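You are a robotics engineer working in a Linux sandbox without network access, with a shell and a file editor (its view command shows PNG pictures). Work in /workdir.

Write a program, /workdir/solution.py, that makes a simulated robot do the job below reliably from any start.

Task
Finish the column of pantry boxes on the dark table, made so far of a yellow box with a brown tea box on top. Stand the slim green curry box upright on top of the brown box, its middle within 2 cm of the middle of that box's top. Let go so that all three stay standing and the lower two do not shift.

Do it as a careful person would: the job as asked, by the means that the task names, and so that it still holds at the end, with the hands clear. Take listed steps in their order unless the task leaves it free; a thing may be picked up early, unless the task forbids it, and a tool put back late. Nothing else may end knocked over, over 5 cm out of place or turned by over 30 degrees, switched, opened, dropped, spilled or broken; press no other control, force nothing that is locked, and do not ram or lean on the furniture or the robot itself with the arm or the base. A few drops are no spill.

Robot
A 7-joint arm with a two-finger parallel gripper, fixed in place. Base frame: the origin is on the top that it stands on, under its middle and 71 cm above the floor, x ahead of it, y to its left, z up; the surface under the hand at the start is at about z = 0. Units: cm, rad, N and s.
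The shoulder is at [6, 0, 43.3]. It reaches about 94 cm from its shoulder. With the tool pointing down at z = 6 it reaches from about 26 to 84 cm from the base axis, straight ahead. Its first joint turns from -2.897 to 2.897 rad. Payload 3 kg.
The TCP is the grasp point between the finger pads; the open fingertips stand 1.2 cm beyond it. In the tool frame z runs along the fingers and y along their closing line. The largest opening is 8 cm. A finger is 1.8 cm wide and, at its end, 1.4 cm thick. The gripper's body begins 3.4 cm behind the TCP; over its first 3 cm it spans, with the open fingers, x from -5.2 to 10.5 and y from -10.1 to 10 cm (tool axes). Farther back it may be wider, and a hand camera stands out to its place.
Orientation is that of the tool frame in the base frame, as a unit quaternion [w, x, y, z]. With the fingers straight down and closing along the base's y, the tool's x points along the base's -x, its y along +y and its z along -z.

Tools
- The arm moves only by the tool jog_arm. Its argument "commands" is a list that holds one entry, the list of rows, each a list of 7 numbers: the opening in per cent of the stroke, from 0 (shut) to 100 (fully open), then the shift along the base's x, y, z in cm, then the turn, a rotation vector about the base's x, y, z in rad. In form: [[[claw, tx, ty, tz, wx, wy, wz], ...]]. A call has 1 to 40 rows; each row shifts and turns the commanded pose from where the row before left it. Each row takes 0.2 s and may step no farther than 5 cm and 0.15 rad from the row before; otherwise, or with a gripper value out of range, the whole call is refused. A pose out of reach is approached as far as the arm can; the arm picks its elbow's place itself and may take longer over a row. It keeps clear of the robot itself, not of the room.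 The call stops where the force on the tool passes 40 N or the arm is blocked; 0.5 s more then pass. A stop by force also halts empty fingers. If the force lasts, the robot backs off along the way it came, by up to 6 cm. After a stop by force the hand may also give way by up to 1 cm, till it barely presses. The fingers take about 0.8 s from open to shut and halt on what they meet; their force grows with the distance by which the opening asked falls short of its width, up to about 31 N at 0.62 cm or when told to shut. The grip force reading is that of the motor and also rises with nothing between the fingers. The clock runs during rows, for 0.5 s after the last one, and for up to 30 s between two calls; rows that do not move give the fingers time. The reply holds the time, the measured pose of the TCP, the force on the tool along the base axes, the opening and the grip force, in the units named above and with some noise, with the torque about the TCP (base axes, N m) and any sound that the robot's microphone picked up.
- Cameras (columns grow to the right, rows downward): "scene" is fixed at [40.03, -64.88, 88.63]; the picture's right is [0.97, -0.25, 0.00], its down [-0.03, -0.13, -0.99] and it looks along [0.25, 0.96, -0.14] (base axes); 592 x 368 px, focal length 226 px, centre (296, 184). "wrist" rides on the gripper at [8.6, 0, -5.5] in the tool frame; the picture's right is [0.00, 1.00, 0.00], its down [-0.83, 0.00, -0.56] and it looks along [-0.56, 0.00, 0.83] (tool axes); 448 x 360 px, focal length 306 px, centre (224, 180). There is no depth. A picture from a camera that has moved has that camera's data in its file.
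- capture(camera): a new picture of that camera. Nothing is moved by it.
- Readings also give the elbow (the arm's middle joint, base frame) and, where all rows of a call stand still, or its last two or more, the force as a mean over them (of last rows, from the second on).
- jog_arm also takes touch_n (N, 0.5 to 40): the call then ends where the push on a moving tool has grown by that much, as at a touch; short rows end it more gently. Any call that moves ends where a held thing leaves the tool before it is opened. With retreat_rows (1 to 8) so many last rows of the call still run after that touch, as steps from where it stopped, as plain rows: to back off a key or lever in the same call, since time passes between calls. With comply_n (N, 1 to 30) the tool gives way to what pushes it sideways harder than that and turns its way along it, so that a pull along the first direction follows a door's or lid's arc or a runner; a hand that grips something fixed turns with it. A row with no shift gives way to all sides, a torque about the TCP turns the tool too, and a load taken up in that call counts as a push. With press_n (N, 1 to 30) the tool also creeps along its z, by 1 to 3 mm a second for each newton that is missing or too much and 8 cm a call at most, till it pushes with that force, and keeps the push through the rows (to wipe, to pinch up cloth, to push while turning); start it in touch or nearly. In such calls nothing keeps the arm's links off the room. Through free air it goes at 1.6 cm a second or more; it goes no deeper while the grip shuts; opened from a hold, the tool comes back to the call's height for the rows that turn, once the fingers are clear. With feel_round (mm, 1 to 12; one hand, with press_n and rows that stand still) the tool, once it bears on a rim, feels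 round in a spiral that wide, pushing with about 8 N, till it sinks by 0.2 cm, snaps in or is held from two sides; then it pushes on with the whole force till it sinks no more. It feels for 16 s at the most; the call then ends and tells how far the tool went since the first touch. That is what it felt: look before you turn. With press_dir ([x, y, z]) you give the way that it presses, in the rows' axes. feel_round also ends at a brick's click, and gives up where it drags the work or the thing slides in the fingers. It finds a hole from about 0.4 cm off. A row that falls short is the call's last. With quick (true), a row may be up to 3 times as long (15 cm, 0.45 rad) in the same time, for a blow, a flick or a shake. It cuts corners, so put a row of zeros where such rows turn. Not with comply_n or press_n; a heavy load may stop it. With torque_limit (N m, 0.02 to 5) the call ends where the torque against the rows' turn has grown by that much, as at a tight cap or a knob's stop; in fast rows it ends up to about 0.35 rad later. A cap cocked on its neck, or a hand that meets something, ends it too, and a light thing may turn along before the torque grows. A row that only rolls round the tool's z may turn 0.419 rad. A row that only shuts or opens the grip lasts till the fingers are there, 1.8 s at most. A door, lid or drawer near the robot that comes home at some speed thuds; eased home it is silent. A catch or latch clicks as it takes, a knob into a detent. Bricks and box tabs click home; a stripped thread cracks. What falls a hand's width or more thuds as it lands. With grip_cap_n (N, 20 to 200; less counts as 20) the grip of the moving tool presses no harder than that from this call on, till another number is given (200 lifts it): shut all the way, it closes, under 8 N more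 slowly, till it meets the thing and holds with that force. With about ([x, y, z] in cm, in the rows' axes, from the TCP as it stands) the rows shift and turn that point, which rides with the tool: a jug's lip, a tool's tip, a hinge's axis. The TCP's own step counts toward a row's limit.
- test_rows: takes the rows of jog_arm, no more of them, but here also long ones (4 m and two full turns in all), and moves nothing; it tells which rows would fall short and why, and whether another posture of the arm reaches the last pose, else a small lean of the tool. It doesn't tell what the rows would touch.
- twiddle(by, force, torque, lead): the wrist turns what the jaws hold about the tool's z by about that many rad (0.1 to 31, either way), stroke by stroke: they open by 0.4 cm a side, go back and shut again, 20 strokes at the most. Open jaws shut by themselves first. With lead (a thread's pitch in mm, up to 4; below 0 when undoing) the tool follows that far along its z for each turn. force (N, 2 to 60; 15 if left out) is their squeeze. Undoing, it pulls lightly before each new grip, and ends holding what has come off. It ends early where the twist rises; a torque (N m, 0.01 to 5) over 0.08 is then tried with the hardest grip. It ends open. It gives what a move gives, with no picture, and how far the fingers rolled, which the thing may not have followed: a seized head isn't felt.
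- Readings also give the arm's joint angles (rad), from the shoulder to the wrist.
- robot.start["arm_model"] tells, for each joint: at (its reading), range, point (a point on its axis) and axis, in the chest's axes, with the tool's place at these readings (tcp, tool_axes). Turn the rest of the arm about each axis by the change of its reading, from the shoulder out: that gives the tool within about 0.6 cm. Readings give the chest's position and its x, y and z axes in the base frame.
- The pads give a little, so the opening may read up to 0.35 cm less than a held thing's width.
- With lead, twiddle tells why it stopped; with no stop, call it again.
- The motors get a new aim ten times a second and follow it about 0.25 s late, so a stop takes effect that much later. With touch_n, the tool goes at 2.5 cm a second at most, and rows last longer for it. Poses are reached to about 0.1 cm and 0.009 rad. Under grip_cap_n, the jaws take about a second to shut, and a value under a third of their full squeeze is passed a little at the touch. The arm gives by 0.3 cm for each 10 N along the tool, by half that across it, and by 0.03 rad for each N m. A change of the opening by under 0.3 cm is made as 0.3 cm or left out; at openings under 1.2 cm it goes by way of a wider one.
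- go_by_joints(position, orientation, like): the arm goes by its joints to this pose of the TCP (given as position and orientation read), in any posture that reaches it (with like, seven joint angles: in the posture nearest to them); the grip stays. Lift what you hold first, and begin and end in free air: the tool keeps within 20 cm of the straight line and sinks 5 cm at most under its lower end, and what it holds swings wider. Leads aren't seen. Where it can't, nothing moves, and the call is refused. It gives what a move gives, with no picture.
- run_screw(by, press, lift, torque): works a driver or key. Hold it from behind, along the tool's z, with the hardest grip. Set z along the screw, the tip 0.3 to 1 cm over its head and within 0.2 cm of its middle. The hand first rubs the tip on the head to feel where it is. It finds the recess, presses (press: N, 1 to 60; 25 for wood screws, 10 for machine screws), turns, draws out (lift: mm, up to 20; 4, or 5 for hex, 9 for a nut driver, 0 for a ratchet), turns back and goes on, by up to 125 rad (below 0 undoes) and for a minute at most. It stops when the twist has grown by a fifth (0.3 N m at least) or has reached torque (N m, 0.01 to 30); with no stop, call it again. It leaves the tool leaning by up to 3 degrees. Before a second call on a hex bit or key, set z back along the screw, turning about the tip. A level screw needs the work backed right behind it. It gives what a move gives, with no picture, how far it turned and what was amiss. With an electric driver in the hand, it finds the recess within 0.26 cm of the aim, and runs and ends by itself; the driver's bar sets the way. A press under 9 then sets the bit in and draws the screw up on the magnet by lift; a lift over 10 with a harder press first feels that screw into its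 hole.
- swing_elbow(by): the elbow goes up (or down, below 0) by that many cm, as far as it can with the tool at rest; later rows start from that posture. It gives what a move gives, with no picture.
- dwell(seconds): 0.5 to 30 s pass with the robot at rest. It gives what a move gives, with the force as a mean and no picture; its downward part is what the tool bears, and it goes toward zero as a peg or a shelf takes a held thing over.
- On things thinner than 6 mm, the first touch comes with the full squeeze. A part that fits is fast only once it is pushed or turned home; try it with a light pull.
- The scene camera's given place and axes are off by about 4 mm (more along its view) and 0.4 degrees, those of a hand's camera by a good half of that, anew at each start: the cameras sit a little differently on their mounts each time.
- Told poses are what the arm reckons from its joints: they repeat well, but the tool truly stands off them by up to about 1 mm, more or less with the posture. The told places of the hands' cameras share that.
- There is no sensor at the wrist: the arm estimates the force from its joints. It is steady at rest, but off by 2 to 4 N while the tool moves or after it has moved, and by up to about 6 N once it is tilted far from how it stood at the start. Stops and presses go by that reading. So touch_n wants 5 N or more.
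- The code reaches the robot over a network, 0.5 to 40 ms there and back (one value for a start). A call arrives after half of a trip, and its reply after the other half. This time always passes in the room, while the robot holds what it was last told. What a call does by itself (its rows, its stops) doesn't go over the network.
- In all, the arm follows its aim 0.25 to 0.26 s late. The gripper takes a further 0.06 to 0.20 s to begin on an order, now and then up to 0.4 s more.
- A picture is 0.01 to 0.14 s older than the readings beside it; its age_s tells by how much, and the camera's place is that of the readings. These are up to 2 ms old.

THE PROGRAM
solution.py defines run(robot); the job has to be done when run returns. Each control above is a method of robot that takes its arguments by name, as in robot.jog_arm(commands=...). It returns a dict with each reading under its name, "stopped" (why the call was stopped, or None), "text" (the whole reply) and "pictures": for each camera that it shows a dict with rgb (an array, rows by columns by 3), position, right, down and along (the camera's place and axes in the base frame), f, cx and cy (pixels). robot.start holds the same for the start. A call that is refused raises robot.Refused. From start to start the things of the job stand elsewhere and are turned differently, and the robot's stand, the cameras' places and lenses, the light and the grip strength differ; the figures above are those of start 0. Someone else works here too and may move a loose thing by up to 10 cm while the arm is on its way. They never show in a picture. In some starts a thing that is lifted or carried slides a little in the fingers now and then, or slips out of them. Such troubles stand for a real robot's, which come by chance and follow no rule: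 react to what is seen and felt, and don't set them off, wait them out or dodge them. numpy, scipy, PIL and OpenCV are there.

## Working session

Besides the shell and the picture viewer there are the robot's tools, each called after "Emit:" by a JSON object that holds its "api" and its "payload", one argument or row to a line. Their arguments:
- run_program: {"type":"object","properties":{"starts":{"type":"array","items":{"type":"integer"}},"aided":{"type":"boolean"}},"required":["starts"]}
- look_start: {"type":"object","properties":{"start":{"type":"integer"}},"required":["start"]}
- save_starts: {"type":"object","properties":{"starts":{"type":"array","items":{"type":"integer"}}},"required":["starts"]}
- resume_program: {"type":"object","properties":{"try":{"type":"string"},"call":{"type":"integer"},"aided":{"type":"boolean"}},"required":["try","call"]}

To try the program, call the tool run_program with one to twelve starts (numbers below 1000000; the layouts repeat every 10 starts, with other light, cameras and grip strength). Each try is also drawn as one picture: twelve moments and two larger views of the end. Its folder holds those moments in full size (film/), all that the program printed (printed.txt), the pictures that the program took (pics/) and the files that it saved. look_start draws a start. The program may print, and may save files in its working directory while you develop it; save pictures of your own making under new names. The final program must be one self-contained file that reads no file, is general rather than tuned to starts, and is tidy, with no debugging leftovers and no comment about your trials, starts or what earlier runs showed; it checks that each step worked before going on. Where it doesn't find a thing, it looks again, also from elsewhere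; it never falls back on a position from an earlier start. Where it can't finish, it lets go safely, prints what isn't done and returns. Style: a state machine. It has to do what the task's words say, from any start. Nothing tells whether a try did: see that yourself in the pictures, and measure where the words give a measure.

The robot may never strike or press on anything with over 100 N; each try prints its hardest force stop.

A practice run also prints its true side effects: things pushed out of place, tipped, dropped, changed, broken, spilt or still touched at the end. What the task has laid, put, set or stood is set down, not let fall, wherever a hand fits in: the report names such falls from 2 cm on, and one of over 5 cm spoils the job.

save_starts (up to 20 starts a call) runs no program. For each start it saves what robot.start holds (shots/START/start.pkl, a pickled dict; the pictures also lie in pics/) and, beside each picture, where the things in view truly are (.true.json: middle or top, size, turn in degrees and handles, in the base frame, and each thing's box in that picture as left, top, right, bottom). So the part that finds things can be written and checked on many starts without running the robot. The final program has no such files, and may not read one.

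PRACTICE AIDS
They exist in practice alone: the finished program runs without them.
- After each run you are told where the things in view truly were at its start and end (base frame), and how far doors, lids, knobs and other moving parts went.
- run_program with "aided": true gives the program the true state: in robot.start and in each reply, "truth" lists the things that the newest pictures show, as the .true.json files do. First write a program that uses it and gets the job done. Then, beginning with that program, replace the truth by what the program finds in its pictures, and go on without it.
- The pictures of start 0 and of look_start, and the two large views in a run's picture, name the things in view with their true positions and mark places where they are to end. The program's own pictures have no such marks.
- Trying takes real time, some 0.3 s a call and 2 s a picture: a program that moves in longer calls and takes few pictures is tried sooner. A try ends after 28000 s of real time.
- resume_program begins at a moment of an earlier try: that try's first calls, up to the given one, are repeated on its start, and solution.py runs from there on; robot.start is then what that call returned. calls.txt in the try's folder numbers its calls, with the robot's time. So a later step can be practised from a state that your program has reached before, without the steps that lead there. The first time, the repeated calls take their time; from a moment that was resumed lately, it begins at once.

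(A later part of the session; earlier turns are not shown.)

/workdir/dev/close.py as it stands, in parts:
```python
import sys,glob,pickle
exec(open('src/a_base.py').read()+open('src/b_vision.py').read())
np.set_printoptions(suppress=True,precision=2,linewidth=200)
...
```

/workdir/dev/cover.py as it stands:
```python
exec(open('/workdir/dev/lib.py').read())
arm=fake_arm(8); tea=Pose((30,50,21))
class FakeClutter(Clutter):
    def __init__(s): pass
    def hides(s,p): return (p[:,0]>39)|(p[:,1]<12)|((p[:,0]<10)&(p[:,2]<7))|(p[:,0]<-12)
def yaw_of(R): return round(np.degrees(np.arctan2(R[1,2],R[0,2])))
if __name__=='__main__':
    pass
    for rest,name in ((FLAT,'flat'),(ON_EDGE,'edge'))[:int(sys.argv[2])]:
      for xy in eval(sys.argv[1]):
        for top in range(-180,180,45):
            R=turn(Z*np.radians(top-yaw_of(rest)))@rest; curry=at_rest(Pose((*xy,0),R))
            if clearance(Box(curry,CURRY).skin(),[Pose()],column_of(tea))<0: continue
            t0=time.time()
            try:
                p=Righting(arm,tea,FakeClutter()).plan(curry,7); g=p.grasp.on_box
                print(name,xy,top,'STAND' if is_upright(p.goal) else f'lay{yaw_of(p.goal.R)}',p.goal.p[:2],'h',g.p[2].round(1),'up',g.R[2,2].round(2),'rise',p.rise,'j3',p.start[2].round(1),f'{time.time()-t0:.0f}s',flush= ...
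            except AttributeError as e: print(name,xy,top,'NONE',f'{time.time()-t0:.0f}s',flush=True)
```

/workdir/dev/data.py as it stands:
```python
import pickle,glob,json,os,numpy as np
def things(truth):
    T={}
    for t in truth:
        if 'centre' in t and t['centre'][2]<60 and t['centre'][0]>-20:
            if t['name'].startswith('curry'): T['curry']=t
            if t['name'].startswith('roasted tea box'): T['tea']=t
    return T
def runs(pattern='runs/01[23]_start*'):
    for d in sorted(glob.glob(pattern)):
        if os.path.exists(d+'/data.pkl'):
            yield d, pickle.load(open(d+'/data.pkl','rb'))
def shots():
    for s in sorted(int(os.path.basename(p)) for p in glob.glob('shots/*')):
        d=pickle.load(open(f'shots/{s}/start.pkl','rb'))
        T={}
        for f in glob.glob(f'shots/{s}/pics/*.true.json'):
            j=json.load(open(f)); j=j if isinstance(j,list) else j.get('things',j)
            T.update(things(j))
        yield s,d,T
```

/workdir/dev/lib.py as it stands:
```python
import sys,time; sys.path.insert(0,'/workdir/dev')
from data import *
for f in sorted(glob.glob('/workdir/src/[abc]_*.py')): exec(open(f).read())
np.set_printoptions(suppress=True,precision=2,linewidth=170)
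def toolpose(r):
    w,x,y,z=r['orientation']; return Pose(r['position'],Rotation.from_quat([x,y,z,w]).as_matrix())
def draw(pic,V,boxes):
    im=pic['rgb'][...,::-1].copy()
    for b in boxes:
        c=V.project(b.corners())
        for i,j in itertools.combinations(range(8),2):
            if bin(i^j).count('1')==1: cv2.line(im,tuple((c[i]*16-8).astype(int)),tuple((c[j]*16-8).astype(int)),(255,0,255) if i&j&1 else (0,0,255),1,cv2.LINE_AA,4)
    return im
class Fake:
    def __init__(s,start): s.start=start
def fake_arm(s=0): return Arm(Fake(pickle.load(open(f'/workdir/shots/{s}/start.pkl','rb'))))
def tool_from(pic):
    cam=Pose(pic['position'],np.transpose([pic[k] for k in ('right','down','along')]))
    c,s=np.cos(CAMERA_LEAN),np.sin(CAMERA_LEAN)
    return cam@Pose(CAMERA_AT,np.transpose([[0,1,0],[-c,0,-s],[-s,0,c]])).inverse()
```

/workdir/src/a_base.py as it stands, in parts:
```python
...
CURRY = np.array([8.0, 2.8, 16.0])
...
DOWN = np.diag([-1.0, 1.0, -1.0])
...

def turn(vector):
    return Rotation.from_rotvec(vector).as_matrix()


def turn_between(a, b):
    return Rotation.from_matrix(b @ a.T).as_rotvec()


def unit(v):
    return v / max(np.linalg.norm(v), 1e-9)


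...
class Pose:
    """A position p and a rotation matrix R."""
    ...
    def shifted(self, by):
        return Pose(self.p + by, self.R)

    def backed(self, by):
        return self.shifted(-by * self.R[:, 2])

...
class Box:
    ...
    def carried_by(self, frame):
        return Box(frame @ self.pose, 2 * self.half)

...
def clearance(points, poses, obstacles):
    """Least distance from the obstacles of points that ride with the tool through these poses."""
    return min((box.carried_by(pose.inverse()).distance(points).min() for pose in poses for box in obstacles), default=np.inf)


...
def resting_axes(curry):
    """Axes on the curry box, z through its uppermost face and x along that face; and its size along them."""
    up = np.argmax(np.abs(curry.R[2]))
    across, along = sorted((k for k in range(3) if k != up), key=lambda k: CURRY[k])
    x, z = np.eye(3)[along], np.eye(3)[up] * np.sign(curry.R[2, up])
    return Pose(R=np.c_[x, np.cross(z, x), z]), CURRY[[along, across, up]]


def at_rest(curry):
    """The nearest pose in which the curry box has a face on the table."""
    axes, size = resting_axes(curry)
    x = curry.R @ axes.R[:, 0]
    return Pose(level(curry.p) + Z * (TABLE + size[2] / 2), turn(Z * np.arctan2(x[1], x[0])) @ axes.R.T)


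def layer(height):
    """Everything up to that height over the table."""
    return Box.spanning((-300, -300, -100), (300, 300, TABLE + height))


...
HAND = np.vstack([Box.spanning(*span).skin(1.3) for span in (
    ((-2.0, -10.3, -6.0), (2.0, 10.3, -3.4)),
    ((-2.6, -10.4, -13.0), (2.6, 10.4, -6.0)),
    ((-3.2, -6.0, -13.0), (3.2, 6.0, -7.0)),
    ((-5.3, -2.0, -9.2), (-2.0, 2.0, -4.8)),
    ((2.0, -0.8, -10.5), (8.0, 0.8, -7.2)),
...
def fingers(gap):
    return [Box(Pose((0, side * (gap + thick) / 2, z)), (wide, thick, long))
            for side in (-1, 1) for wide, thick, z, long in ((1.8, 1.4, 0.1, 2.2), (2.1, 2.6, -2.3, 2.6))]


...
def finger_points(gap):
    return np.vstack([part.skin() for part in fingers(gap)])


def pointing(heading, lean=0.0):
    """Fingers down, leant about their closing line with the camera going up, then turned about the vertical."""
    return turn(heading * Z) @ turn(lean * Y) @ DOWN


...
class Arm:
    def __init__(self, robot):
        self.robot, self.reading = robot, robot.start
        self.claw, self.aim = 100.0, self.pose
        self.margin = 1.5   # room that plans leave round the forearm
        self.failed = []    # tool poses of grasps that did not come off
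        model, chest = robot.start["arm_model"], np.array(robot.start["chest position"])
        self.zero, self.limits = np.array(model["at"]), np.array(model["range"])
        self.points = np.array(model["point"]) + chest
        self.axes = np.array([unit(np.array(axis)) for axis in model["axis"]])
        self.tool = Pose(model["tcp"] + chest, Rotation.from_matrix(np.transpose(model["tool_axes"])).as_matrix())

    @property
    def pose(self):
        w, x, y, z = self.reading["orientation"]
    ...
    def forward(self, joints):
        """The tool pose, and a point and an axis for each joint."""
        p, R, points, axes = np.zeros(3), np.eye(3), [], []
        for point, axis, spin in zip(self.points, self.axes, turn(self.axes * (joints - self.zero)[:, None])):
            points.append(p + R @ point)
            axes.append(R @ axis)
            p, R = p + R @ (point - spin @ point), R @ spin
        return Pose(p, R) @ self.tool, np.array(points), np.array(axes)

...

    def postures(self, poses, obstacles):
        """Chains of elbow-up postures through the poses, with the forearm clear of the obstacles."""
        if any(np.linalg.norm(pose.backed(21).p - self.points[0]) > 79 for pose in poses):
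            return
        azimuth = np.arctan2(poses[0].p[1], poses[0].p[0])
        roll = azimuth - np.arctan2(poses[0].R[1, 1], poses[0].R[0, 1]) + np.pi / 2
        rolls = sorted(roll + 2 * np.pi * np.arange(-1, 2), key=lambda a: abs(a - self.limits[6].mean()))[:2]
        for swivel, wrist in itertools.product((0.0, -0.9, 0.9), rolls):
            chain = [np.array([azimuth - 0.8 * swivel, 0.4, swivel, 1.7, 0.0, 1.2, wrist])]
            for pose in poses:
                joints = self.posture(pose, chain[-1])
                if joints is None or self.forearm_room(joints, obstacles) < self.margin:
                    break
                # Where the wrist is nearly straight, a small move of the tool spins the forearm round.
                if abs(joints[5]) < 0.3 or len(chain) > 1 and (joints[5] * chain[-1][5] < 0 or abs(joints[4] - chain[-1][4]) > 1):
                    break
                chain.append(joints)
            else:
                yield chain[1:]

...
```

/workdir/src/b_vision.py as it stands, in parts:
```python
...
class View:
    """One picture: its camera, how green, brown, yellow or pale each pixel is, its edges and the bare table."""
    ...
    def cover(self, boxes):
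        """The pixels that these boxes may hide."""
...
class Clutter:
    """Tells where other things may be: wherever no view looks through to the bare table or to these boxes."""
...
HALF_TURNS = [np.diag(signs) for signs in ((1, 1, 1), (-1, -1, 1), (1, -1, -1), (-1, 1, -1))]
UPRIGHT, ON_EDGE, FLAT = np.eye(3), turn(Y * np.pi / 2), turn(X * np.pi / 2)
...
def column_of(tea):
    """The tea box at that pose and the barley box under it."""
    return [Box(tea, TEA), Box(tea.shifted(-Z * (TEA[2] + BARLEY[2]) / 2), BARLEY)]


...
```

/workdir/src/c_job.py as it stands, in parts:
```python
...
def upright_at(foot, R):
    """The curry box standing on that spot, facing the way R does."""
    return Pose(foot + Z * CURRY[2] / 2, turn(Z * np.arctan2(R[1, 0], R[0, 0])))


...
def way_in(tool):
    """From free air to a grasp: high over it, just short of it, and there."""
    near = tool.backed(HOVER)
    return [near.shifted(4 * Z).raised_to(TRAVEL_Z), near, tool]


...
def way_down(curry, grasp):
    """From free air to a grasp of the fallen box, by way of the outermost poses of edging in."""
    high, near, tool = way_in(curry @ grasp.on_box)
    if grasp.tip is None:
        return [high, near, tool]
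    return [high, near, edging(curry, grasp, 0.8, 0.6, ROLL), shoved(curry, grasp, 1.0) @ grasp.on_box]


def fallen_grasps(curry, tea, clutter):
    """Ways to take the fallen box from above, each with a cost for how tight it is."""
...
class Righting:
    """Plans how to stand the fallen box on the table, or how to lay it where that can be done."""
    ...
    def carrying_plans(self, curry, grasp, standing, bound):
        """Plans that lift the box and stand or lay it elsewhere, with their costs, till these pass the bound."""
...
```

View /tmp/m.png

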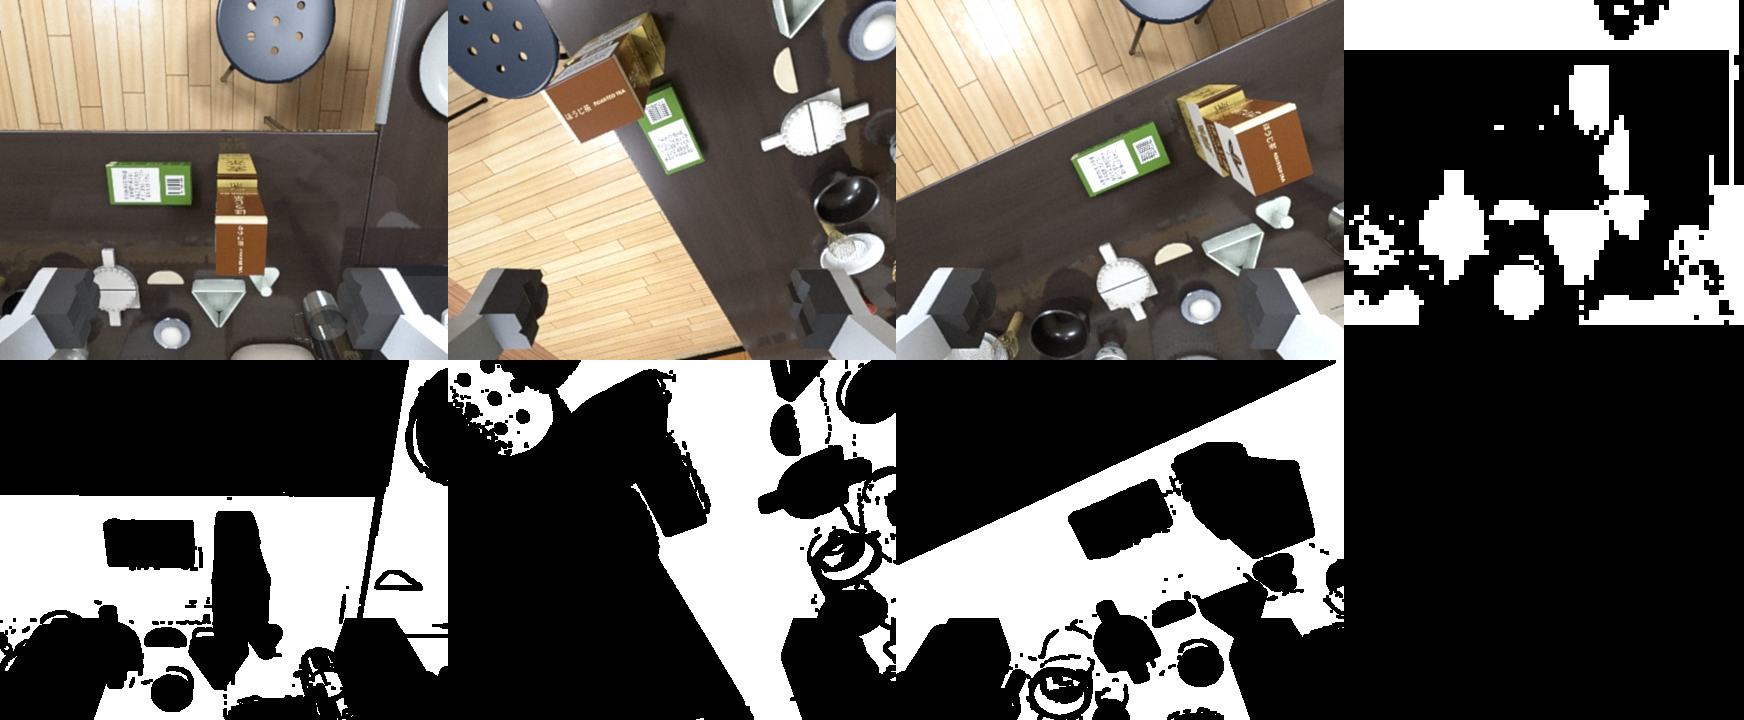

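```bash
cd /workdir && cp -r src src_v4 && python - <<'EOF'
import re
p='src/a_base.py'; s=open(p).read()
s=s.replace('''def turn(vector):
    return Rotation.from_rotvec(vector).as_matrix()


def turn_between(a, b):
    return Rotation.from_matrix(b @ a.T).as_rotvec()
''','''def turn(vector):
    """The rotation matrix of a rotation vector, or of each of several."""
    return cv2.Rodrigues(vector)[0] if vector.ndim == 1 else Rotation.from_rotvec(vector).as_matrix()


def turn_between(a, b):
    return cv2.Rodrigues(b @ a.T)[0].ravel()
''')
s=s.replace('''        self.points = np.array(model["point"]) + chest
        self.axes = np.array([unit(np.array(axis)) for axis in model["axis"]])
''','''        self.points = np.array(model["point"]) + chest
        self.axes = np.array([unit(np.array(axis)) for axis in model["axis"]])
        self.twists = np.zeros((7, 4, 4))
        self.twists[:, :3, :3] = np.cross(np.eye(3), self.axes[:, None])
        self.twists[:, :3, 3] = np.cross(self.points, self.axes)
''')
old=s[s.index('        p, R, points, axes = np.zeros(3)'):s.index('    def postures(self')]
new='''        angles = (joints - self.zero)[:, None, None]
        moves = np.eye(4) + np.sin(angles) * self.twists + (1 - np.cos(angles)) * self.twists @ self.twists
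        moves = np.array(list(itertools.accumulate(moves, np.matmul)))
        p, R = moves[:, :3, 3], moves[:, :3, :3]
        return Pose(p[-1], R[-1]) @ self.tool, p + (R @ self.points[..., None])[..., 0], (R @ self.axes[..., None])[..., 0]

    def posture(self, pose, seed, spare=0.15):
        """Joint angles near the seed that reach the pose with that much of their ranges to spare, or None."""
        low, high = self.limits[:, 0] + spare, self.limits[:, 1] - spare
        low[3] = 0.45 + spare
        joints, misses = np.clip(seed, low, high), [np.inf] * 5
        while len(misses) < 55:
            tool, points, axes = self.forward(joints)
            error = np.concatenate([(pose.p - tool.p) / 30, turn_between(tool.R, pose.R)])
            misses.append(np.linalg.norm(error))
            if misses[-1] < 3e-3:
                return joints
            if misses[-1] > 0.9 * misses[-6]:
                break
            J = np.vstack([np.cross(axes, tool.p - points).T / 30, axes.T])
            room = np.clip(np.minimum(joints - low, high - joints) / 0.5, 0.05, 1) * (1, 1, 0.3, 1, 1, 1, 1)
            step = room * (J.T @ np.linalg.solve((J * room) @ J.T + 1e-3 * np.eye(6), error))
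            joints = np.clip(joints + step * min(1, 0.3 / np.abs(step).max()), low, high)
        return None

'''
s=s.replace(old,new)
open(p,'w').write(s)
EOF
cat > /tmp/d3.py <<'EOF'
exec(open('/workdir/dev/cover.py').read().split("if __name__")[0])
print(arm.limits); print(arm.points); print(arm.axes)
rng=np.random.default_rng(0)
for k in range(3):
    q=rng.uniform(-1,1,7); t,pts,ax=arm.forward(q)
    p, R, points, axes = np.zeros(3), np.eye(3), [], []
    for point, axis, spin in zip(arm.points, arm.axes, turn(arm.axes * (q - arm.zero)[:, None])):
        points.append(p + R @ point); axes.append(R @ axis); p, R = p + R @ (point - spin @ point), R @ spin
    t2=Pose(p,R)@arm.tool; print(np.abs(t.p-t2.p).max(),np.abs(t.R-t2.R).max(),np.abs(pts-points).max(),np.abs(ax-axes).max())
worst=0
for k in range(20000):
    v=unit(rng.normal(size=3))*(np.pi-10**rng.uniform(-9,0)); R=Rotation.from_rotvec(v).as_matrix()
    worst=max(worst,np.abs(turn(turn_between(np.eye(3),R))-R).max())
print('near pi',worst)
for R in HALF_TURNS: print(turn_between(np.eye(3),R*1.0))
import timeit
print(timeit.timeit(lambda:arm.forward(q),number=2000)/2000*1e6, timeit.timeit(lambda:turn_between(t.R,DOWN),number=2000)/2000*1e6,len(HAND))
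pose=Pose((20,60,10),pointing(np.pi)); seed=np.array([1.2,.4,0,1.7,0,1.2,-1.5])
print(timeit.timeit(lambda:arm.posture(pose,seed),number=200)/200*1e6)
EOF
python /tmp/d3.py
```

```text
[[-2.86  2.86]
 [-1.73  1.73]
 [-2.86  2.86]
 [ 0.1   3.04]
 [-2.86  2.86]
 [-0.58  3.12]
 [-3.65  2.08]]
[[  6.     0.02  43.3 ]
 [  6.     0.02  43.3 ]
 [-16.06   2.06  65.84]
 [-11.47   7.64  69.82]
 [ 21.75  28.57  70.5 ]
 [ 21.75  28.57  70.5 ]
 [ 29.67  32.44  59.81]]
[[ 0.    0.    1.  ]
 [ 0.09  1.    0.  ]
 [-0.7   0.06  0.71]
 [-0.45  0.73 -0.51]
 [ 0.89  0.43 -0.16]
 [-0.44  0.9   0.  ]
 [ 0.    0.   -1.  ]]
5.684341886080802e-14 5.551115123125783e-16 4.263256414560601e-14 5.551115123125783e-16
2.842170943040401e-14 3.885780586188048e-16 2.842170943040401e-14 2.220446049250313e-16
7.105427357601002e-14 7.771561172376096e-16 6.394884621840902e-14 6.661338147750939e-16
near pi 1.935792326988872e-05
[0. 0. 0.]
[0.   0.   3.14]
[3.14 0.   0.  ]
[0.   3.14 0.  ]
108.32392100201105 26.630627500708215 1433
1721.6712449953775
```

```bash
cd /workdir && cat > /tmp/d4.py <<'EOF'
import sys; sys.argv=['x']
exec(open('/workdir/dev/lib.py').read())
def view_of(x): return View(x['pictures']['wrist'],[f.carried_by(tool_from(x['pictures']['wrist'])) for f in fingers(8)])
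P=pickle.load(open('runs/068_start218/pics.pkl','rb'))
V=[view_of(x) for x in P[1:4]]
tea=Pose((30,50,21)); curry=at_rest(Pose((29.96,66.44,0),turn(X*-np.pi/2)))
cl=Clutter(V,[Box(curry,CURRY)]); arm=fake_arm(8); column=column_of(tea)
r=Righting(arm,tea,cl); print([(round(c,1),tuple(s[:2])) for c,s in r.spots])
# standing goals: which headings of the horizontal hand are feasible at which spot
for cam in (0,np.pi):
  for lean in (15,30):
    axes=resting_axes(curry)[0]
    R=turn(Z*cam)@pointing(0,np.radians(lean if cam else -lean))
    on=axes@Pose((6.5,0,1.0),R)
    if on.R[2,2]>0:
        R=turn(Z*cam)@pointing(0,-np.radians(lean if cam else -lean)); on=axes@Pose((6.5,0,1.0),R)
    print('camera up' if on.R[2,0]>0 else 'camera down','lean',lean,on.R[2,2].round(2))
    for xy in ((20,64),(26,66),(16,58),(18,46),(20,34),(26,30),(14,30),(28,22),(22,76)):
        row=''
        for yaw in np.arange(12)*np.pi/6:
            g0=upright_at(np.r_[xy,0.],np.eye(3)); z=(g0@on).R[:,2]
            goal=upright_at(np.r_[xy,0.],turn(Z*(yaw-np.arctan2(z[1],z[0])))); tool=goal@on
            hand=np.vstack([HAND,finger_points(8.0)])
            if clearance(hand,[tool],[layer(0)])<0.4: row+='  t '; continue
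            if clearance(hand,way_in(tool),column)<2.5: row+='  c '; continue
            poses=[tool.shifted(k*Z) for k in r.RISES[::-1]]+way_in(tool)[::-1]
            a=len(list(arm.postures(poses,column))); b=len(list(arm.postures([tool.shifted(9*Z),tool,tool.backed(5.5)],column)))
            row+=f' {a}/{b}'
        print('  ',xy,row)
EOF
time python /tmp/d4.py
```

```text
[(np.float64(0.0), (np.float64(22.0), np.float64(64.0))), (np.float64(0.4), (np.float64(28.0), np.float64(66.0))), (np.float64(1.1), (np.float64(16.0), np.float64(62.0))), (np.float64(1.1), (np.float64(24.0), np.float64(70.0))), (np.float64(1.7), (np.float64(28.0), np.float64(34.0))), (np.float64(1.9), (np.float64(28.0), np.float64(74.0)))]
camera down lean 15 -0.26
   (20, 64)  0/0 0/0  c   c   c   c   c  0/0 0/0 0/0 0/0 0/0
   (26, 66)  0/0  c   c   c   c   c  0/0 0/0 0/0 0/0 0/0 0/0
   (16, 58)  0/0 0/0  c   c   c   c   c   c  0/0 0/0 0/0 0/0
   (18, 46)  0/0 0/2 0/1  c   c   c   c   c   c   c   c  0/3
   (20, 34)  0/2 0/0 0/0 0/0 0/4 3/3 3/3  c   c   c   c  0/3
   (26, 30)  0/2 0/0 0/0 0/0 2/3 3/3 3/3  c   c   c   c  0/3
   (14, 30)  0/0 0/0 0/0 0/0 0/0 2/3 3/3  c   c   c  0/3 0/2
   (28, 22)  0/0 0/0 0/0 0/0 3/3 3/3 3/3 3/3  c   c  0/3 0/2
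   (22, 76)  0/0 0/0 0/1  c   c  2/2 0/0 0/0 0/0 0/0 0/0 0/0
camera down lean 30 -0.5
   (20, 64)  0/0 0/0  c   c   c   c   c  0/0 0/0 0/0 0/0 0/0
   (26, 66)  0/3  c   c   c   c   c  0/0 0/0 0/0 0/0 0/0 0/0
   (16, 58)  0/0 0/0  c   c   c   c   c   c   c  0/0 0/0 0/0
   (18, 46)  0/0 0/0 0/0  c   c   c   c   c   c   c   c  0/3
   (20, 34)  0/1 0/0 0/0 0/0 0/4 2/3 3/3  c   c   c   c  1/2
   (26, 30)  0/0 0/0 0/0 0/0 1/4 3/3 3/3  c   c   c   c  1/1
   (14, 30)  0/1 0/0 0/0 0/0 0/0 1/3 2/3  c   c   c  3/3 0/2
   (28, 22)  0/0 0/0 0/0 0/0 1/3 3/3 3/3 3/3  c   c  0/3 0/3
   (22, 76)  2/3 1/1 0/0  c   c  2/2 0/0 0/0 0/0 0/0 0/0 0/0
camera up lean 15 -0.26
   (20, 64)  2/2 2/2  c   c   c   c   c  0/0 0/0 0/0 0/0 0/0
   (26, 66)  2/3  c   c   c   c   c  0/0 0/0 0/0 0/0 0/0 0/0
   (16, 58)  2/2 2/2  c   c   c   c   c   c  0/0 0/0 0/0 4/5
   (18, 46)  1/2 1/2 0/1  c   c   c   c   c   c   c   c  3/3
   (20, 34)  1/1 0/0 0/0 0/0 0/3 3/3 3/3  c   c   c   c  1/2
   (26, 30)  0/1 0/0 0/0 0/0 2/3 3/3 3/3  c   c   c   c  1/2
   (14, 30)  0/0 0/0 0/0 0/0 0/0 2/3 3/3  c   c   c  5/5 0/2
   (28, 22)  0/0 0/0 0/0 0/0 3/3 3/3 3/3 3/3 0/0  c   c  2/1
   (22, 76)  0/0 2/2 0/0  c   c  2/2 0/0 0/0 0/0 0/0 0/0 0/0
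camera up lean 30 -0.5
   (20, 64)  2/2 2/2  c   c   c   c   c  0/0 0/0 0/0 0/0 3/4
   (26, 66)  2/3  c   c   c   c   c  0/0 0/0 0/0 0/0 0/0 0/0
   (16, 58)  2/2 2/2  c   c   c   c   c   c   c  0/0 0/0 4/4
   (18, 46)  1/2 1/2 0/0  c   c   c   c   c   c   c   c  3/3
   (20, 34)  1/1 0/0 0/0 0/0 0/2 2/3 3/3  c   c   c   c  1/2
   (26, 30)  0/2 0/0 0/0 0/0 1/3 3/3 3/3  c   c   c   c  2/2
   (14, 30)  0/1 0/0 0/0 0/0 0/0 1/3 2/3  c   c   c  5/5 1/2
   (28, 22)  0/0 0/0 0/0 0/0 1/3 3/3 3/3 3/3 2/2  c   c  2/2
   (22, 76)  3/3 2/2 0/0  c   c  2/2 0/0 0/0 0/0 0/0 0/0 0/0
real	0m12.243s
user	0m12.286s
sys	0m0.149s
```

```bash
cd /workdir && cat > /tmp/d5.py <<'EOF'
exec(open('/tmp/d4.py').read().split('# standing goals')[0])
def yaw_of(R): return round(np.degrees(np.arctan2(R[1,2],R[0,2])))
def best(c):
    opts=sorted([(cost+3*(1+g.on_box.R[2,2]),g) for cost,g in fallen_grasps(c,tea,cl) if g.on_box.R[2,2]<0 and g.on_box.p[2]>5],key=lambda o:o[0])
    out=None; bound=np.inf; reach=0
    for gc,g in opts:
        if gc>bound: break
        reach+=next(arm.postures(way_down(c,g),column),None) is not None
        for cost,plan in r.carrying_plans(c,g,True,bound-gc): bound=gc+cost; out=(gc,cost,plan)
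    return out,reach,len(opts)
for xy in ((22,64),(24,70),(24,32)):
    for top in range(0,360,30):
        c=at_rest(Pose((*xy,0),turn(Z*np.radians(top-yaw_of(FLAT)))@FLAT)); t=time.time(); o,reach,n=best(c)
        print(xy,top,n,reach,o and f"g{o[0]:.1f} +{o[1]:.1f} cam{o[2].grasp.on_box.R[2,0]:.1f} up{o[2].grasp.on_box.R[2,2]:.2f} rise{o[2].rise} {o[2].goal.p[:2]} {o[2].start} {o[2].end}",f'{time.time()-t:.0f}s',flush=True)
EOF
time python /tmp/d5.py
```

```text
[(np.float64(0.0), (np.float64(22.0), np.float64(64.0))), (np.float64(0.4), (np.float64(28.0), np.float64(66.0))), (np.float64(1.1), (np.float64(16.0), np.float64(62.0))), (np.float64(1.1), (np.float64(24.0), np.float64(70.0))), (np.float64(1.7), (np.float64(28.0), np.float64(34.0))), (np.float64(1.9), (np.float64(28.0), np.float64(74.0)))]
(22, 64) 0 0 0 None 2s
(22, 64) 30 10 4 g0.9 +5.4 cam1.0 up-0.26 rise24.0 [28. 66.] [ 1.19  0.76  0.03  1.09  0.15  1.49 -2.48] [ 1.61  0.55 -0.09  1.68 -1.35  1.35 -0.93] 4s
(22, 64) 60 10 0 None 1s
(22, 64) 90 10 0 None 1s
(22, 64) 120 10 4 g2.6 +6.2 cam1.0 up-0.26 rise16.0 [22. 64.] [ 0.94  1.    0.99  1.01 -0.88  1.71 -3.5 ] [ 1.69  0.64 -0.07  1.74 -1.31  1.4  -0.78] 3s
(22, 64) 150 10 8 g4.2 +5.5 cam1.0 up-0.26 rise16.0 [28. 66.] [ 1.92  0.62 -0.55  1.46  0.07  1.24  1.93] [ 1.6   0.69 -0.09  1.66 -1.37  1.32 -0.82] 3s
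(22, 64) 180 10 9 g3.0 +5.6 cam1.0 up-0.26 rise16.0 [28. 66.] [ 1.52  0.35 -0.02  1.79 -0.3   1.    1.67] [ 1.03  0.81  0.65  1.66 -1.74  1.67 -0.82] 2s
(22, 64) 210 10 4 g2.5 +8.1 cam-0.9 up-0.50 rise24.0 [28. 74.] [ 0.74  0.2   0.79  2.15 -0.91  0.75 -1.51] [ 0.98  0.8   0.12  1.2   1.01  1.33 -1.92] 4s
(22, 64) 240 0 0 None 1s
(22, 64) 270 0 0 None 1s
(22, 64) 300 0 0 None 1s
(22, 64) 330 0 0 None 1s
(24, 70) 0 10 0 None 1s
(24, 70) 30 10 0 None 1s
(24, 70) 60 10 0 None 1s
(24, 70) 90 10 0 None 1s
(24, 70) 120 10 0 None 1s
(24, 70) 150 10 0 None 1s
(24, 70) 180 10 8 g3.7 +5.6 cam1.0 up-0.26 rise16.0 [28. 66.] [ 1.5   0.54 -0.02  1.5  -0.28  1.09  1.61] [ 1.03  0.81  0.65  1.66 -1.74  1.67 -0.82] 2s
(24, 70) 210 10 8 g3.3 +5.2 cam1.0 up-0.26 rise16.0 [28. 66.] [ 1.46  0.36 -0.02  1.81 -0.27  0.82  1.09] [ 1.6   0.69 -0.09  1.66 -1.37  1.32 -0.82] 2s
(24, 70) 240 0 0 None 1s
(24, 70) 270 0 0 None 1s
(24, 70) 300 0 0 None 1s
(24, 70) 330 2 0 None 1s
(24, 32) 0 10 6 g2.9 +8.3 cam-0.9 up-0.50 rise9.0 [28. 34.] [ 0.7  -0.06  0.02  2.31  0.35  1.32  0.56] [-0.05  0.12  0.67  2.68  1.42  0.98 -2.71] 4s
(24, 32) 30 0 0 None 1s
(24, 32) 60 0 0 None 1s
(24, 32) 90 0 0 None 1s
(24, 32) 120 0 0 None 1s
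(24, 32) 150 10 8 g8.9 +7.1 cam-0.7 up-0.71 rise35.0 [16. 62.] [ 1.59 -0.13  0.05  2.46 -0.64  1.37 -0.67] [ 1.18  0.79  0.06  0.77  0.54  2.16 -2.26] 6s
(24, 32) 180 10 2 g16.5 +6.9 cam-0.7 up-0.71 rise16.0 [28. 34.] [ 1.58 -0.52  0.14  2.85 -0.82  1.1  -0.95] [ 0.72  0.12  0.02  2.28  0.51  1.4  -2.65] 3s
(24, 32) 210 10 0 None 1s
(24, 32) 240 10 0 None 2s
(24, 32) 270 10 0 None 1s
(24, 32) 300 10 2 g9.2 +6.4 cam-0.7 up-0.71 rise35.0 [28. 66.] [ 0.44 -0.53 -0.04  2.86  0.87  1.12  0.93] [ 1.9   0.84 -0.82  0.96 -0.19  1.69  1.74] 4s
(24, 32) 330 10 6 g6.8 +6.2 cam-0.7 up-0.71 rise35.0 [28. 66.] [ 0.47 -0.15  0.    2.47  0.65  1.37  0.67] [ 1.56  0.72 -0.16  0.94 -0.63  1.78  1.91] 5s
real	1m5.137s
user	1m5.111s
sys	0m0.203s
```

```bash
cd /workdir && cat dev/exp.py dev/explib.py dev/stop.py; grep -l "press_n" runs/*/solution.py | head; for f in $(grep -l "press_n" runs/*/solution.py | head -3); do grep -n -B6 -A6 "press_n" $f | cut -c1-200 | head -50; head -30 $(dirname $f)/printed.txt | cut -c1-200; done; grep -n "back_off" -B3 runs/066_start122/trace.txt | cut -c1-150; head -40 runs/066_start122/calls.txt | cut -c1-120
```

```text
def run(robot):
    arm = Arm(robot)
    for w in (2,2,2,4.5,4.5,4.5,6,6,6,7,7,7,7.5,7.5,7.5,7.7,7.7,7.7):
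        arm.grip(w); a=arm.gap; arm.grip(8); g=[arm.gap]
        for k in range(4): g.append(robot.dwell(seconds=0.5)['finger_gap'])
        print(w,a,g)

np.set_printoptions(suppress=True,precision=2,linewidth=170)
class Lab:
    def __init__(s, robot): s.robot, s.arm = robot, Arm(robot)
    def truth(s):
        x = s.robot.capture(camera='wrist'); return [(t['centre'], t['yaw'], t['tilt']) for t in x['truth'] if t['name'].startswith('curry')]
    def st(s, tag, pic=False):
        r = s.robot.dwell(seconds=0.5); s.arm.reading = r
        print(tag, s.arm.pose.p, r['mean force'], r['finger_gap'], r['finger_force'], s.truth() if pic else '')
_approach = Job.approach
def _stopping(self):
    if self.visits["inspect"]: return None
    return _approach(self)
_stopping.__name__ = "approach"
Job.approach = _stopping
runs/047_start218/solution.py
632-    L = Lab(robot); arm = L.arm
633-    P = Pose((22,30,4), pointing(np.pi,0.0))
634-    q = arm.posture(P.raised_to(50), np.array([0.9,0.2,0,2.,0,1.,-1.9])); print(arm.swing_to(q), q); arm.grip(2)
635-    arm.move(P); L.st('free')
636-    arm.move(P.shifted(-5*Z), step=0.2, touch_n=8); L.st('touch',True)
637-    for d in (0.3,0.3,0.3,-0.3,-0.3,-0.3):
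638:        arm.jog([[25,d,0,0,0,0,0]]*3,press_n=12); print(arm.pose.p,arm.reading['wrist_force'],arm.reading['stopped'])
639-    arm.move(arm.pose.shifted(20*Z)); L.st('up',True)
True [ 1.04 -0.7   0.04  2.54  0.02  1.31 -2.08]
free [21.96 29.96  4.09] [0.52, 0.98, 0.76] 1.98 0.1 
touch [21.95 30.04  1.25] [2.48, 0.57, 0.47] 1.98 0.1 [([29.9, 66.5, 1.4], -180.0, 90)]
[22.03 29.93  1.25] [0.7, 1.2, 0.6] stopped in row 3: the force on the tool passed its limit at 40 N (the readings are from after the stop); the commanded pose is now the measured one
[22.66 29.98  1.25] [0.2, -0.1, 0.2] stopped in row 3: the force on the tool passed its limit at 40 N (the readings are from after the stop); the commanded pose is now the measured one
[23.28 30.04  1.26] [-0.9, 0.6, 0.9] stopped in row 3: the force on the tool passed its limit at 40 N (the readings are from after the stop); the commanded pose is now the measured one
[22.64 30.13  1.23] [4.0, -0.4, 12.1] None
[22.   30.15  1.24] [0.7, -0.1, 1.0] stopped in row 3: the force on the tool passed its limit at 40 N (the readings are from after the stop); the commanded pose is now the measured one
[21.44 30.14  1.24] [8.0, -1.8, 13.8] None
up [21.12 30.11 20.84] [-0.44, 0.38, -0.72] 1.98 0.1 [([29.9, 66.5, 1.4], -180.0, 90)]
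17-  pic 5 wrist ['[26.1, 75.4, 11.0] yaw180.0 tilt0']
18-   find_held [ 0.97 -0.02  5.3 ] rot[-180.    0.   -0.] c0.93 e0.56 v0.68
19-   DROP at 4 of 25 5.4
20:back_off t=27.7 tcp=[24.75 75.9  23.53] gap=4.49 j=[ 1.47  0.83 -0.14  1.44 -0.3   0.59 -1.51]
1 0.0 s capture
2 3.2 s go_by_joints
3 5.2 s go_by_joints
4 7.0 s go_by_joints
5 7.9 s jog_arm
6 8.0 s capture
7 11.6 s go_by_joints
8 12.5 s jog_arm
9 13.4 s jog_arm
10 13.4 s capture
11 16.9 s jog_arm
12 16.9 s capture
13 20.1 s jog_arm
14 21.6 s jog_arm
15 21.6 s capture
16 23.6 s jog_arm
17 23.7 s capture
18 26.6 s jog_arm
19 27.7 s jog_arm
20 29.0 s jog_arm
21 30.7 s jog_arm
22 30.7 s capture
23 33.3 s go_by_joints
24 35.2 s go_by_joints
25 36.1 s jog_arm
26 36.1 s capture
27 39.4 s go_by_joints
28 40.9 s go_by_joints
29 41.8 s jog_arm
30 41.8 s capture
31 42.6 s go_by_joints
32 43.5 s jog_arm
33 43.5 s capture
34 65.4 s jog_arm
```

```bash
cd /workdir && for r in 044 045 046 048 049 050; do d=$(ls -d runs/${r}_*); echo "== $d"; sed -n '/^def run(robot)/,$p' $d/solution.py | tail -16 | cut -c1-210; head -24 $d/printed.txt | cut -c1-150; done 2>/dev/null | head -230
```

```text
== runs/044_start221
        _LOG.append(f"  pic {len(_PICS)} {k['camera']} {t}"); _PICS.append(x)
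        return x
_PICS = []
def run(robot):
    np.set_printoptions(suppress=True, precision=2, linewidth=200)
    try: Job(_Spy(robot)).run()
    finally:
        open('trace.txt', 'w').write('\n'.join(_LOG) + '\n'); _pickle.dump(_PICS, open('pics.pkl', 'wb'))

def run(robot):
    np.set_printoptions(suppress=True, precision=2, linewidth=200)
    job = Job(_Spy(robot))
    try:
        job.survey(); job.inspect(); print(job.curry.p, job.curry.R[:,2], job.curry.R[:,1], [t for t in _PICS[-1]['truth'] if t['name'].startswith('curry')])
    finally:
        open('trace.txt', 'w').write('\n'.join(_LOG) + '\n'); _pickle.dump(_PICS, open('pics.pkl', 'wb'))
[15.48 58.78  4.  ] [-1.    0.08  0.  ] [0.08 1.   0.  ] [{'name': 'curry roux box', 'centre': [15.5, 58.7, 4.0], 'size': [8.0, 2.8, 16.0], 'yaw': -5.
== runs/045_start211
        _LOG.append(f"  pic {len(_PICS)} {k['camera']} {t}"); _PICS.append(x)
        return x
_PICS = []
def run(robot):
    np.set_printoptions(suppress=True, precision=2, linewidth=200)
    try: Job(_Spy(robot)).run()
    finally:
        open('trace.txt', 'w').write('\n'.join(_LOG) + '\n'); _pickle.dump(_PICS, open('pics.pkl', 'wb'))

def run(robot):
    np.set_printoptions(suppress=True, precision=2, linewidth=200)
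    job = Job(_Spy(robot))
    try:
        job.survey(); job.inspect(); print(job.curry.p, job.curry.R[:,2], job.curry.R[:,1], [t for t in _PICS[-1]['truth'] if t['name'].startswith('curry')])
    finally:
        open('trace.txt', 'w').write('\n'.join(_LOG) + '\n'); _pickle.dump(_PICS, open('pics.pkl', 'wb'))
[ 9.12 65.    3.17] [-0.99  0.13  0.07] [-0.07 -0.07 -0.99] [{'name': 'curry roux box', 'centre': [9.1, 65.0, 2.0], 'size': [8.0, 2.8, 16.0], 'yaw': -
== runs/046_start221
        _LOG.append(f"  pic {len(_PICS)} {k['camera']} {t}"); _PICS.append(x)
        return x
_PICS = []
def run(robot):
    np.set_printoptions(suppress=True, precision=2, linewidth=200)
    try: Job(_Spy(robot)).run()
    finally:
        open('trace.txt', 'w').write('\n'.join(_LOG) + '\n'); _pickle.dump(_PICS, open('pics.pkl', 'wb'))

def run(robot):
    np.set_printoptions(suppress=True, precision=2, linewidth=200)
    job = Job(_Spy(robot))
    try:
        job.survey(); job.inspect(); print(job.curry.p, job.curry.R[:,2], job.curry.R[:,1], [t for t in _PICS[-1]['truth'] if t['name'].startswith('curry')])
    finally:
        open('trace.txt', 'w').write('\n'.join(_LOG) + '\n'); _pickle.dump(_PICS, open('pics.pkl', 'wb'))
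[ 9.89 69.7   2.86] [-0.89  0.45  0.08] [-0.04  0.1  -0.99] [{'name': 'curry roux box', 'centre': [9.8, 69.7, 2.7], 'size': [8.0, 2.8, 16.0], 'yaw': -
== runs/048_start218
    def st(s, tag, pic=False):
        r = s.robot.dwell(seconds=0.5); s.arm.reading = r
        print(tag, s.arm.pose.p, r['mean force'], r['finger_gap'], r['finger_force'], s.truth() if pic else '')

def run(robot):
    L = Lab(robot); arm = L.arm
    col = column_of(Pose((30,50,21)))
    for h in (-np.pi/4, 3*np.pi/4):
        P = Pose((25.9+1.1,74.5-1.1,1.8), pointing(h,0.0))
        ch = next(arm.postures(way_in(P),col),None)
        if ch: break
    print(ch); arm.swing_to(ch[0]); arm.grip(8)
    arm.move(*way_in(P),step=1.5); L.st('free',True)
    for g in (6,5.5,5,4.5,4,3.5,3,0):
        arm.grip(g); L.st(g,True)
    arm.move(arm.pose.shifted(3*Z),step=.5); L.st('up',True)
None
Traceback (most recent call last):
  File "solution.py", line 1186, in run
    print(ch); arm.swing_to(ch[0]); arm.grip(8)
                            ~~^^^
TypeError: 'NoneType' object is not subscriptable
== runs/049_start36
    def st(s, tag, pic=False):
        r = s.robot.dwell(seconds=0.5); s.arm.reading = r
        print(tag, s.arm.pose.p, r['mean force'], r['finger_gap'], r['finger_force'], s.truth() if pic else '')

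def run(robot):
    L = Lab(robot); arm = L.arm
    col = column_of(Pose((30,50,21)))
    for h in np.radians([-126,54]):
        P = Pose((18+1.6*.588,37.4+1.6*.809,2.0), pointing(h,0.0))
        ch = next(arm.postures(way_in(P),col),None)
        if ch: break
    print(ch); arm.swing_to(ch[0]); arm.grip(8)
    arm.move(*way_in(P),step=1.5); L.st('free',True)
    for g in (6,5.5,5,4.5,4,3.5,3,0):
        arm.grip(g); L.st(g,True)
    arm.move(arm.pose.shifted(3*Z),step=.5); L.st('up',True)
[array([ 1.22, -0.32,  0.03,  2.62,  0.01,  0.85, -2.85]), array([ 1.24,  0.53,  0.  ,  2.59, -0.05,  0.02, -2.8 ]), array([ 1.24,  0.72, -0.01,  2.51
free [18.94 38.73  2.01] [-1.95, 1.08, 0.98] 8.0 0.1 [([20.7, 45.9, 1.4], -171.0, 90)]
6 [18.94 38.73  2.01] [-1.96, 1.09, 0.98] 6.01 0.1 [([20.7, 45.9, 1.4], -171.0, 90)]
5.5 [18.94 38.73  2.  ] [-1.95, 1.1, 1.0] 5.5 0.1 [([20.7, 45.9, 1.4], -171.0, 90)]
5 [18.93 38.72  1.99] [-2.24, 0.68, 1.0] 5.02 0.7 [([20.7, 45.9, 1.4], -171.0, 90)]
4.5 [18.93 38.7   1.99] [-2.07, 1.16, 0.87] 4.56 0.0 [([20.9, 46.2, 1.4], -170.0, 90)]
4 [18.92 38.68  2.  ] [-2.48, 0.97, 1.23] 3.99 0.1 [([20.9, 46.3, 1.4], -170.0, 90)]
3.5 [18.92 38.67  1.99] [-1.47, 1.96, 0.7] 3.53 0.0 [([21.1, 46.6, 1.4], -169.0, 90)]
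3 [18.92 38.64  2.02] [-1.67, 1.71, 0.57] 3.0 0.0 [([21.2, 46.9, 1.4], -168.0, 90)]
0 [18.94 38.69  2.08] [-1.91, 0.62, 1.4] 0.0 18.9 [([21.5, 48.1, 1.4], -166.0, 90)]
up [18.94 38.72  5.02] [-0.67, 0.85, 1.52] 0.0 18.9 [([21.5, 48.1, 1.4], -166.0, 90)]
== runs/050_start36
        R = turn(Z*heading)@pointing(0,lean)
        corner = np.array([-0.9*np.sign(lean),0,1.2])
        on_box = axes@Pose(np.array((s*7.0,0,height/2-ENTRY))-R@corner,R)
        if on_box.R[2,2]>0: continue
        tool = curry@on_box
        side = np.sign(tool.R[0,1])
        g = Grasp(on_box,8.0,8.0,corner+side*4*Y)
        ch = next(arm.postures(way_in(tool),column_of(job.tea)),None)
        print(heading,lean,tool.p,tool.R[:,2],ch and ch[-1], clearance(HAND,sweep(*way_in(tool)),column_of(job.tea)))
        if ch and not best: best=Plan(g,None,ch[0])
    job.plan=best; g=best.grasp
    job.travel(best.start); arm.grip(8)
    for stage in range(2):
        arm.move(way_in(job.curry@g.on_box)[stage],step=2.0)
        job.curry=find_curry(job.view(),job.tea,job.curry).pose; print(job.curry.p)
    print(job.edge_in()); L.st('in',True)
[20.87 46.42  1.4 ] [[ 0.99  0.    0.15]
 [ 0.15  0.   -0.99]
 [ 0.    1.    0.  ]] [30.17 49.98 21.  ]
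0 0.26 [21.83 40.06  2.89] [-0.04  0.25 -0.97] None 2.3720041720019673
3.141592653589793 -0.26 [21.83 40.06  2.89] [-0.04  0.25 -0.97] [ 0.61  0.9   0.61  2.46  0.74 -0.43 -1.47] 2.9604820009593578
[20.66 46.69  1.4 ]
[20.91 46.05  1.4 ]
False
in [21.32 39.54  3.75] [-0.09, 1.8, 1.07] 8.0 0.7 [([20.4, 46.0, 1.6], -172.0, 89)]
```

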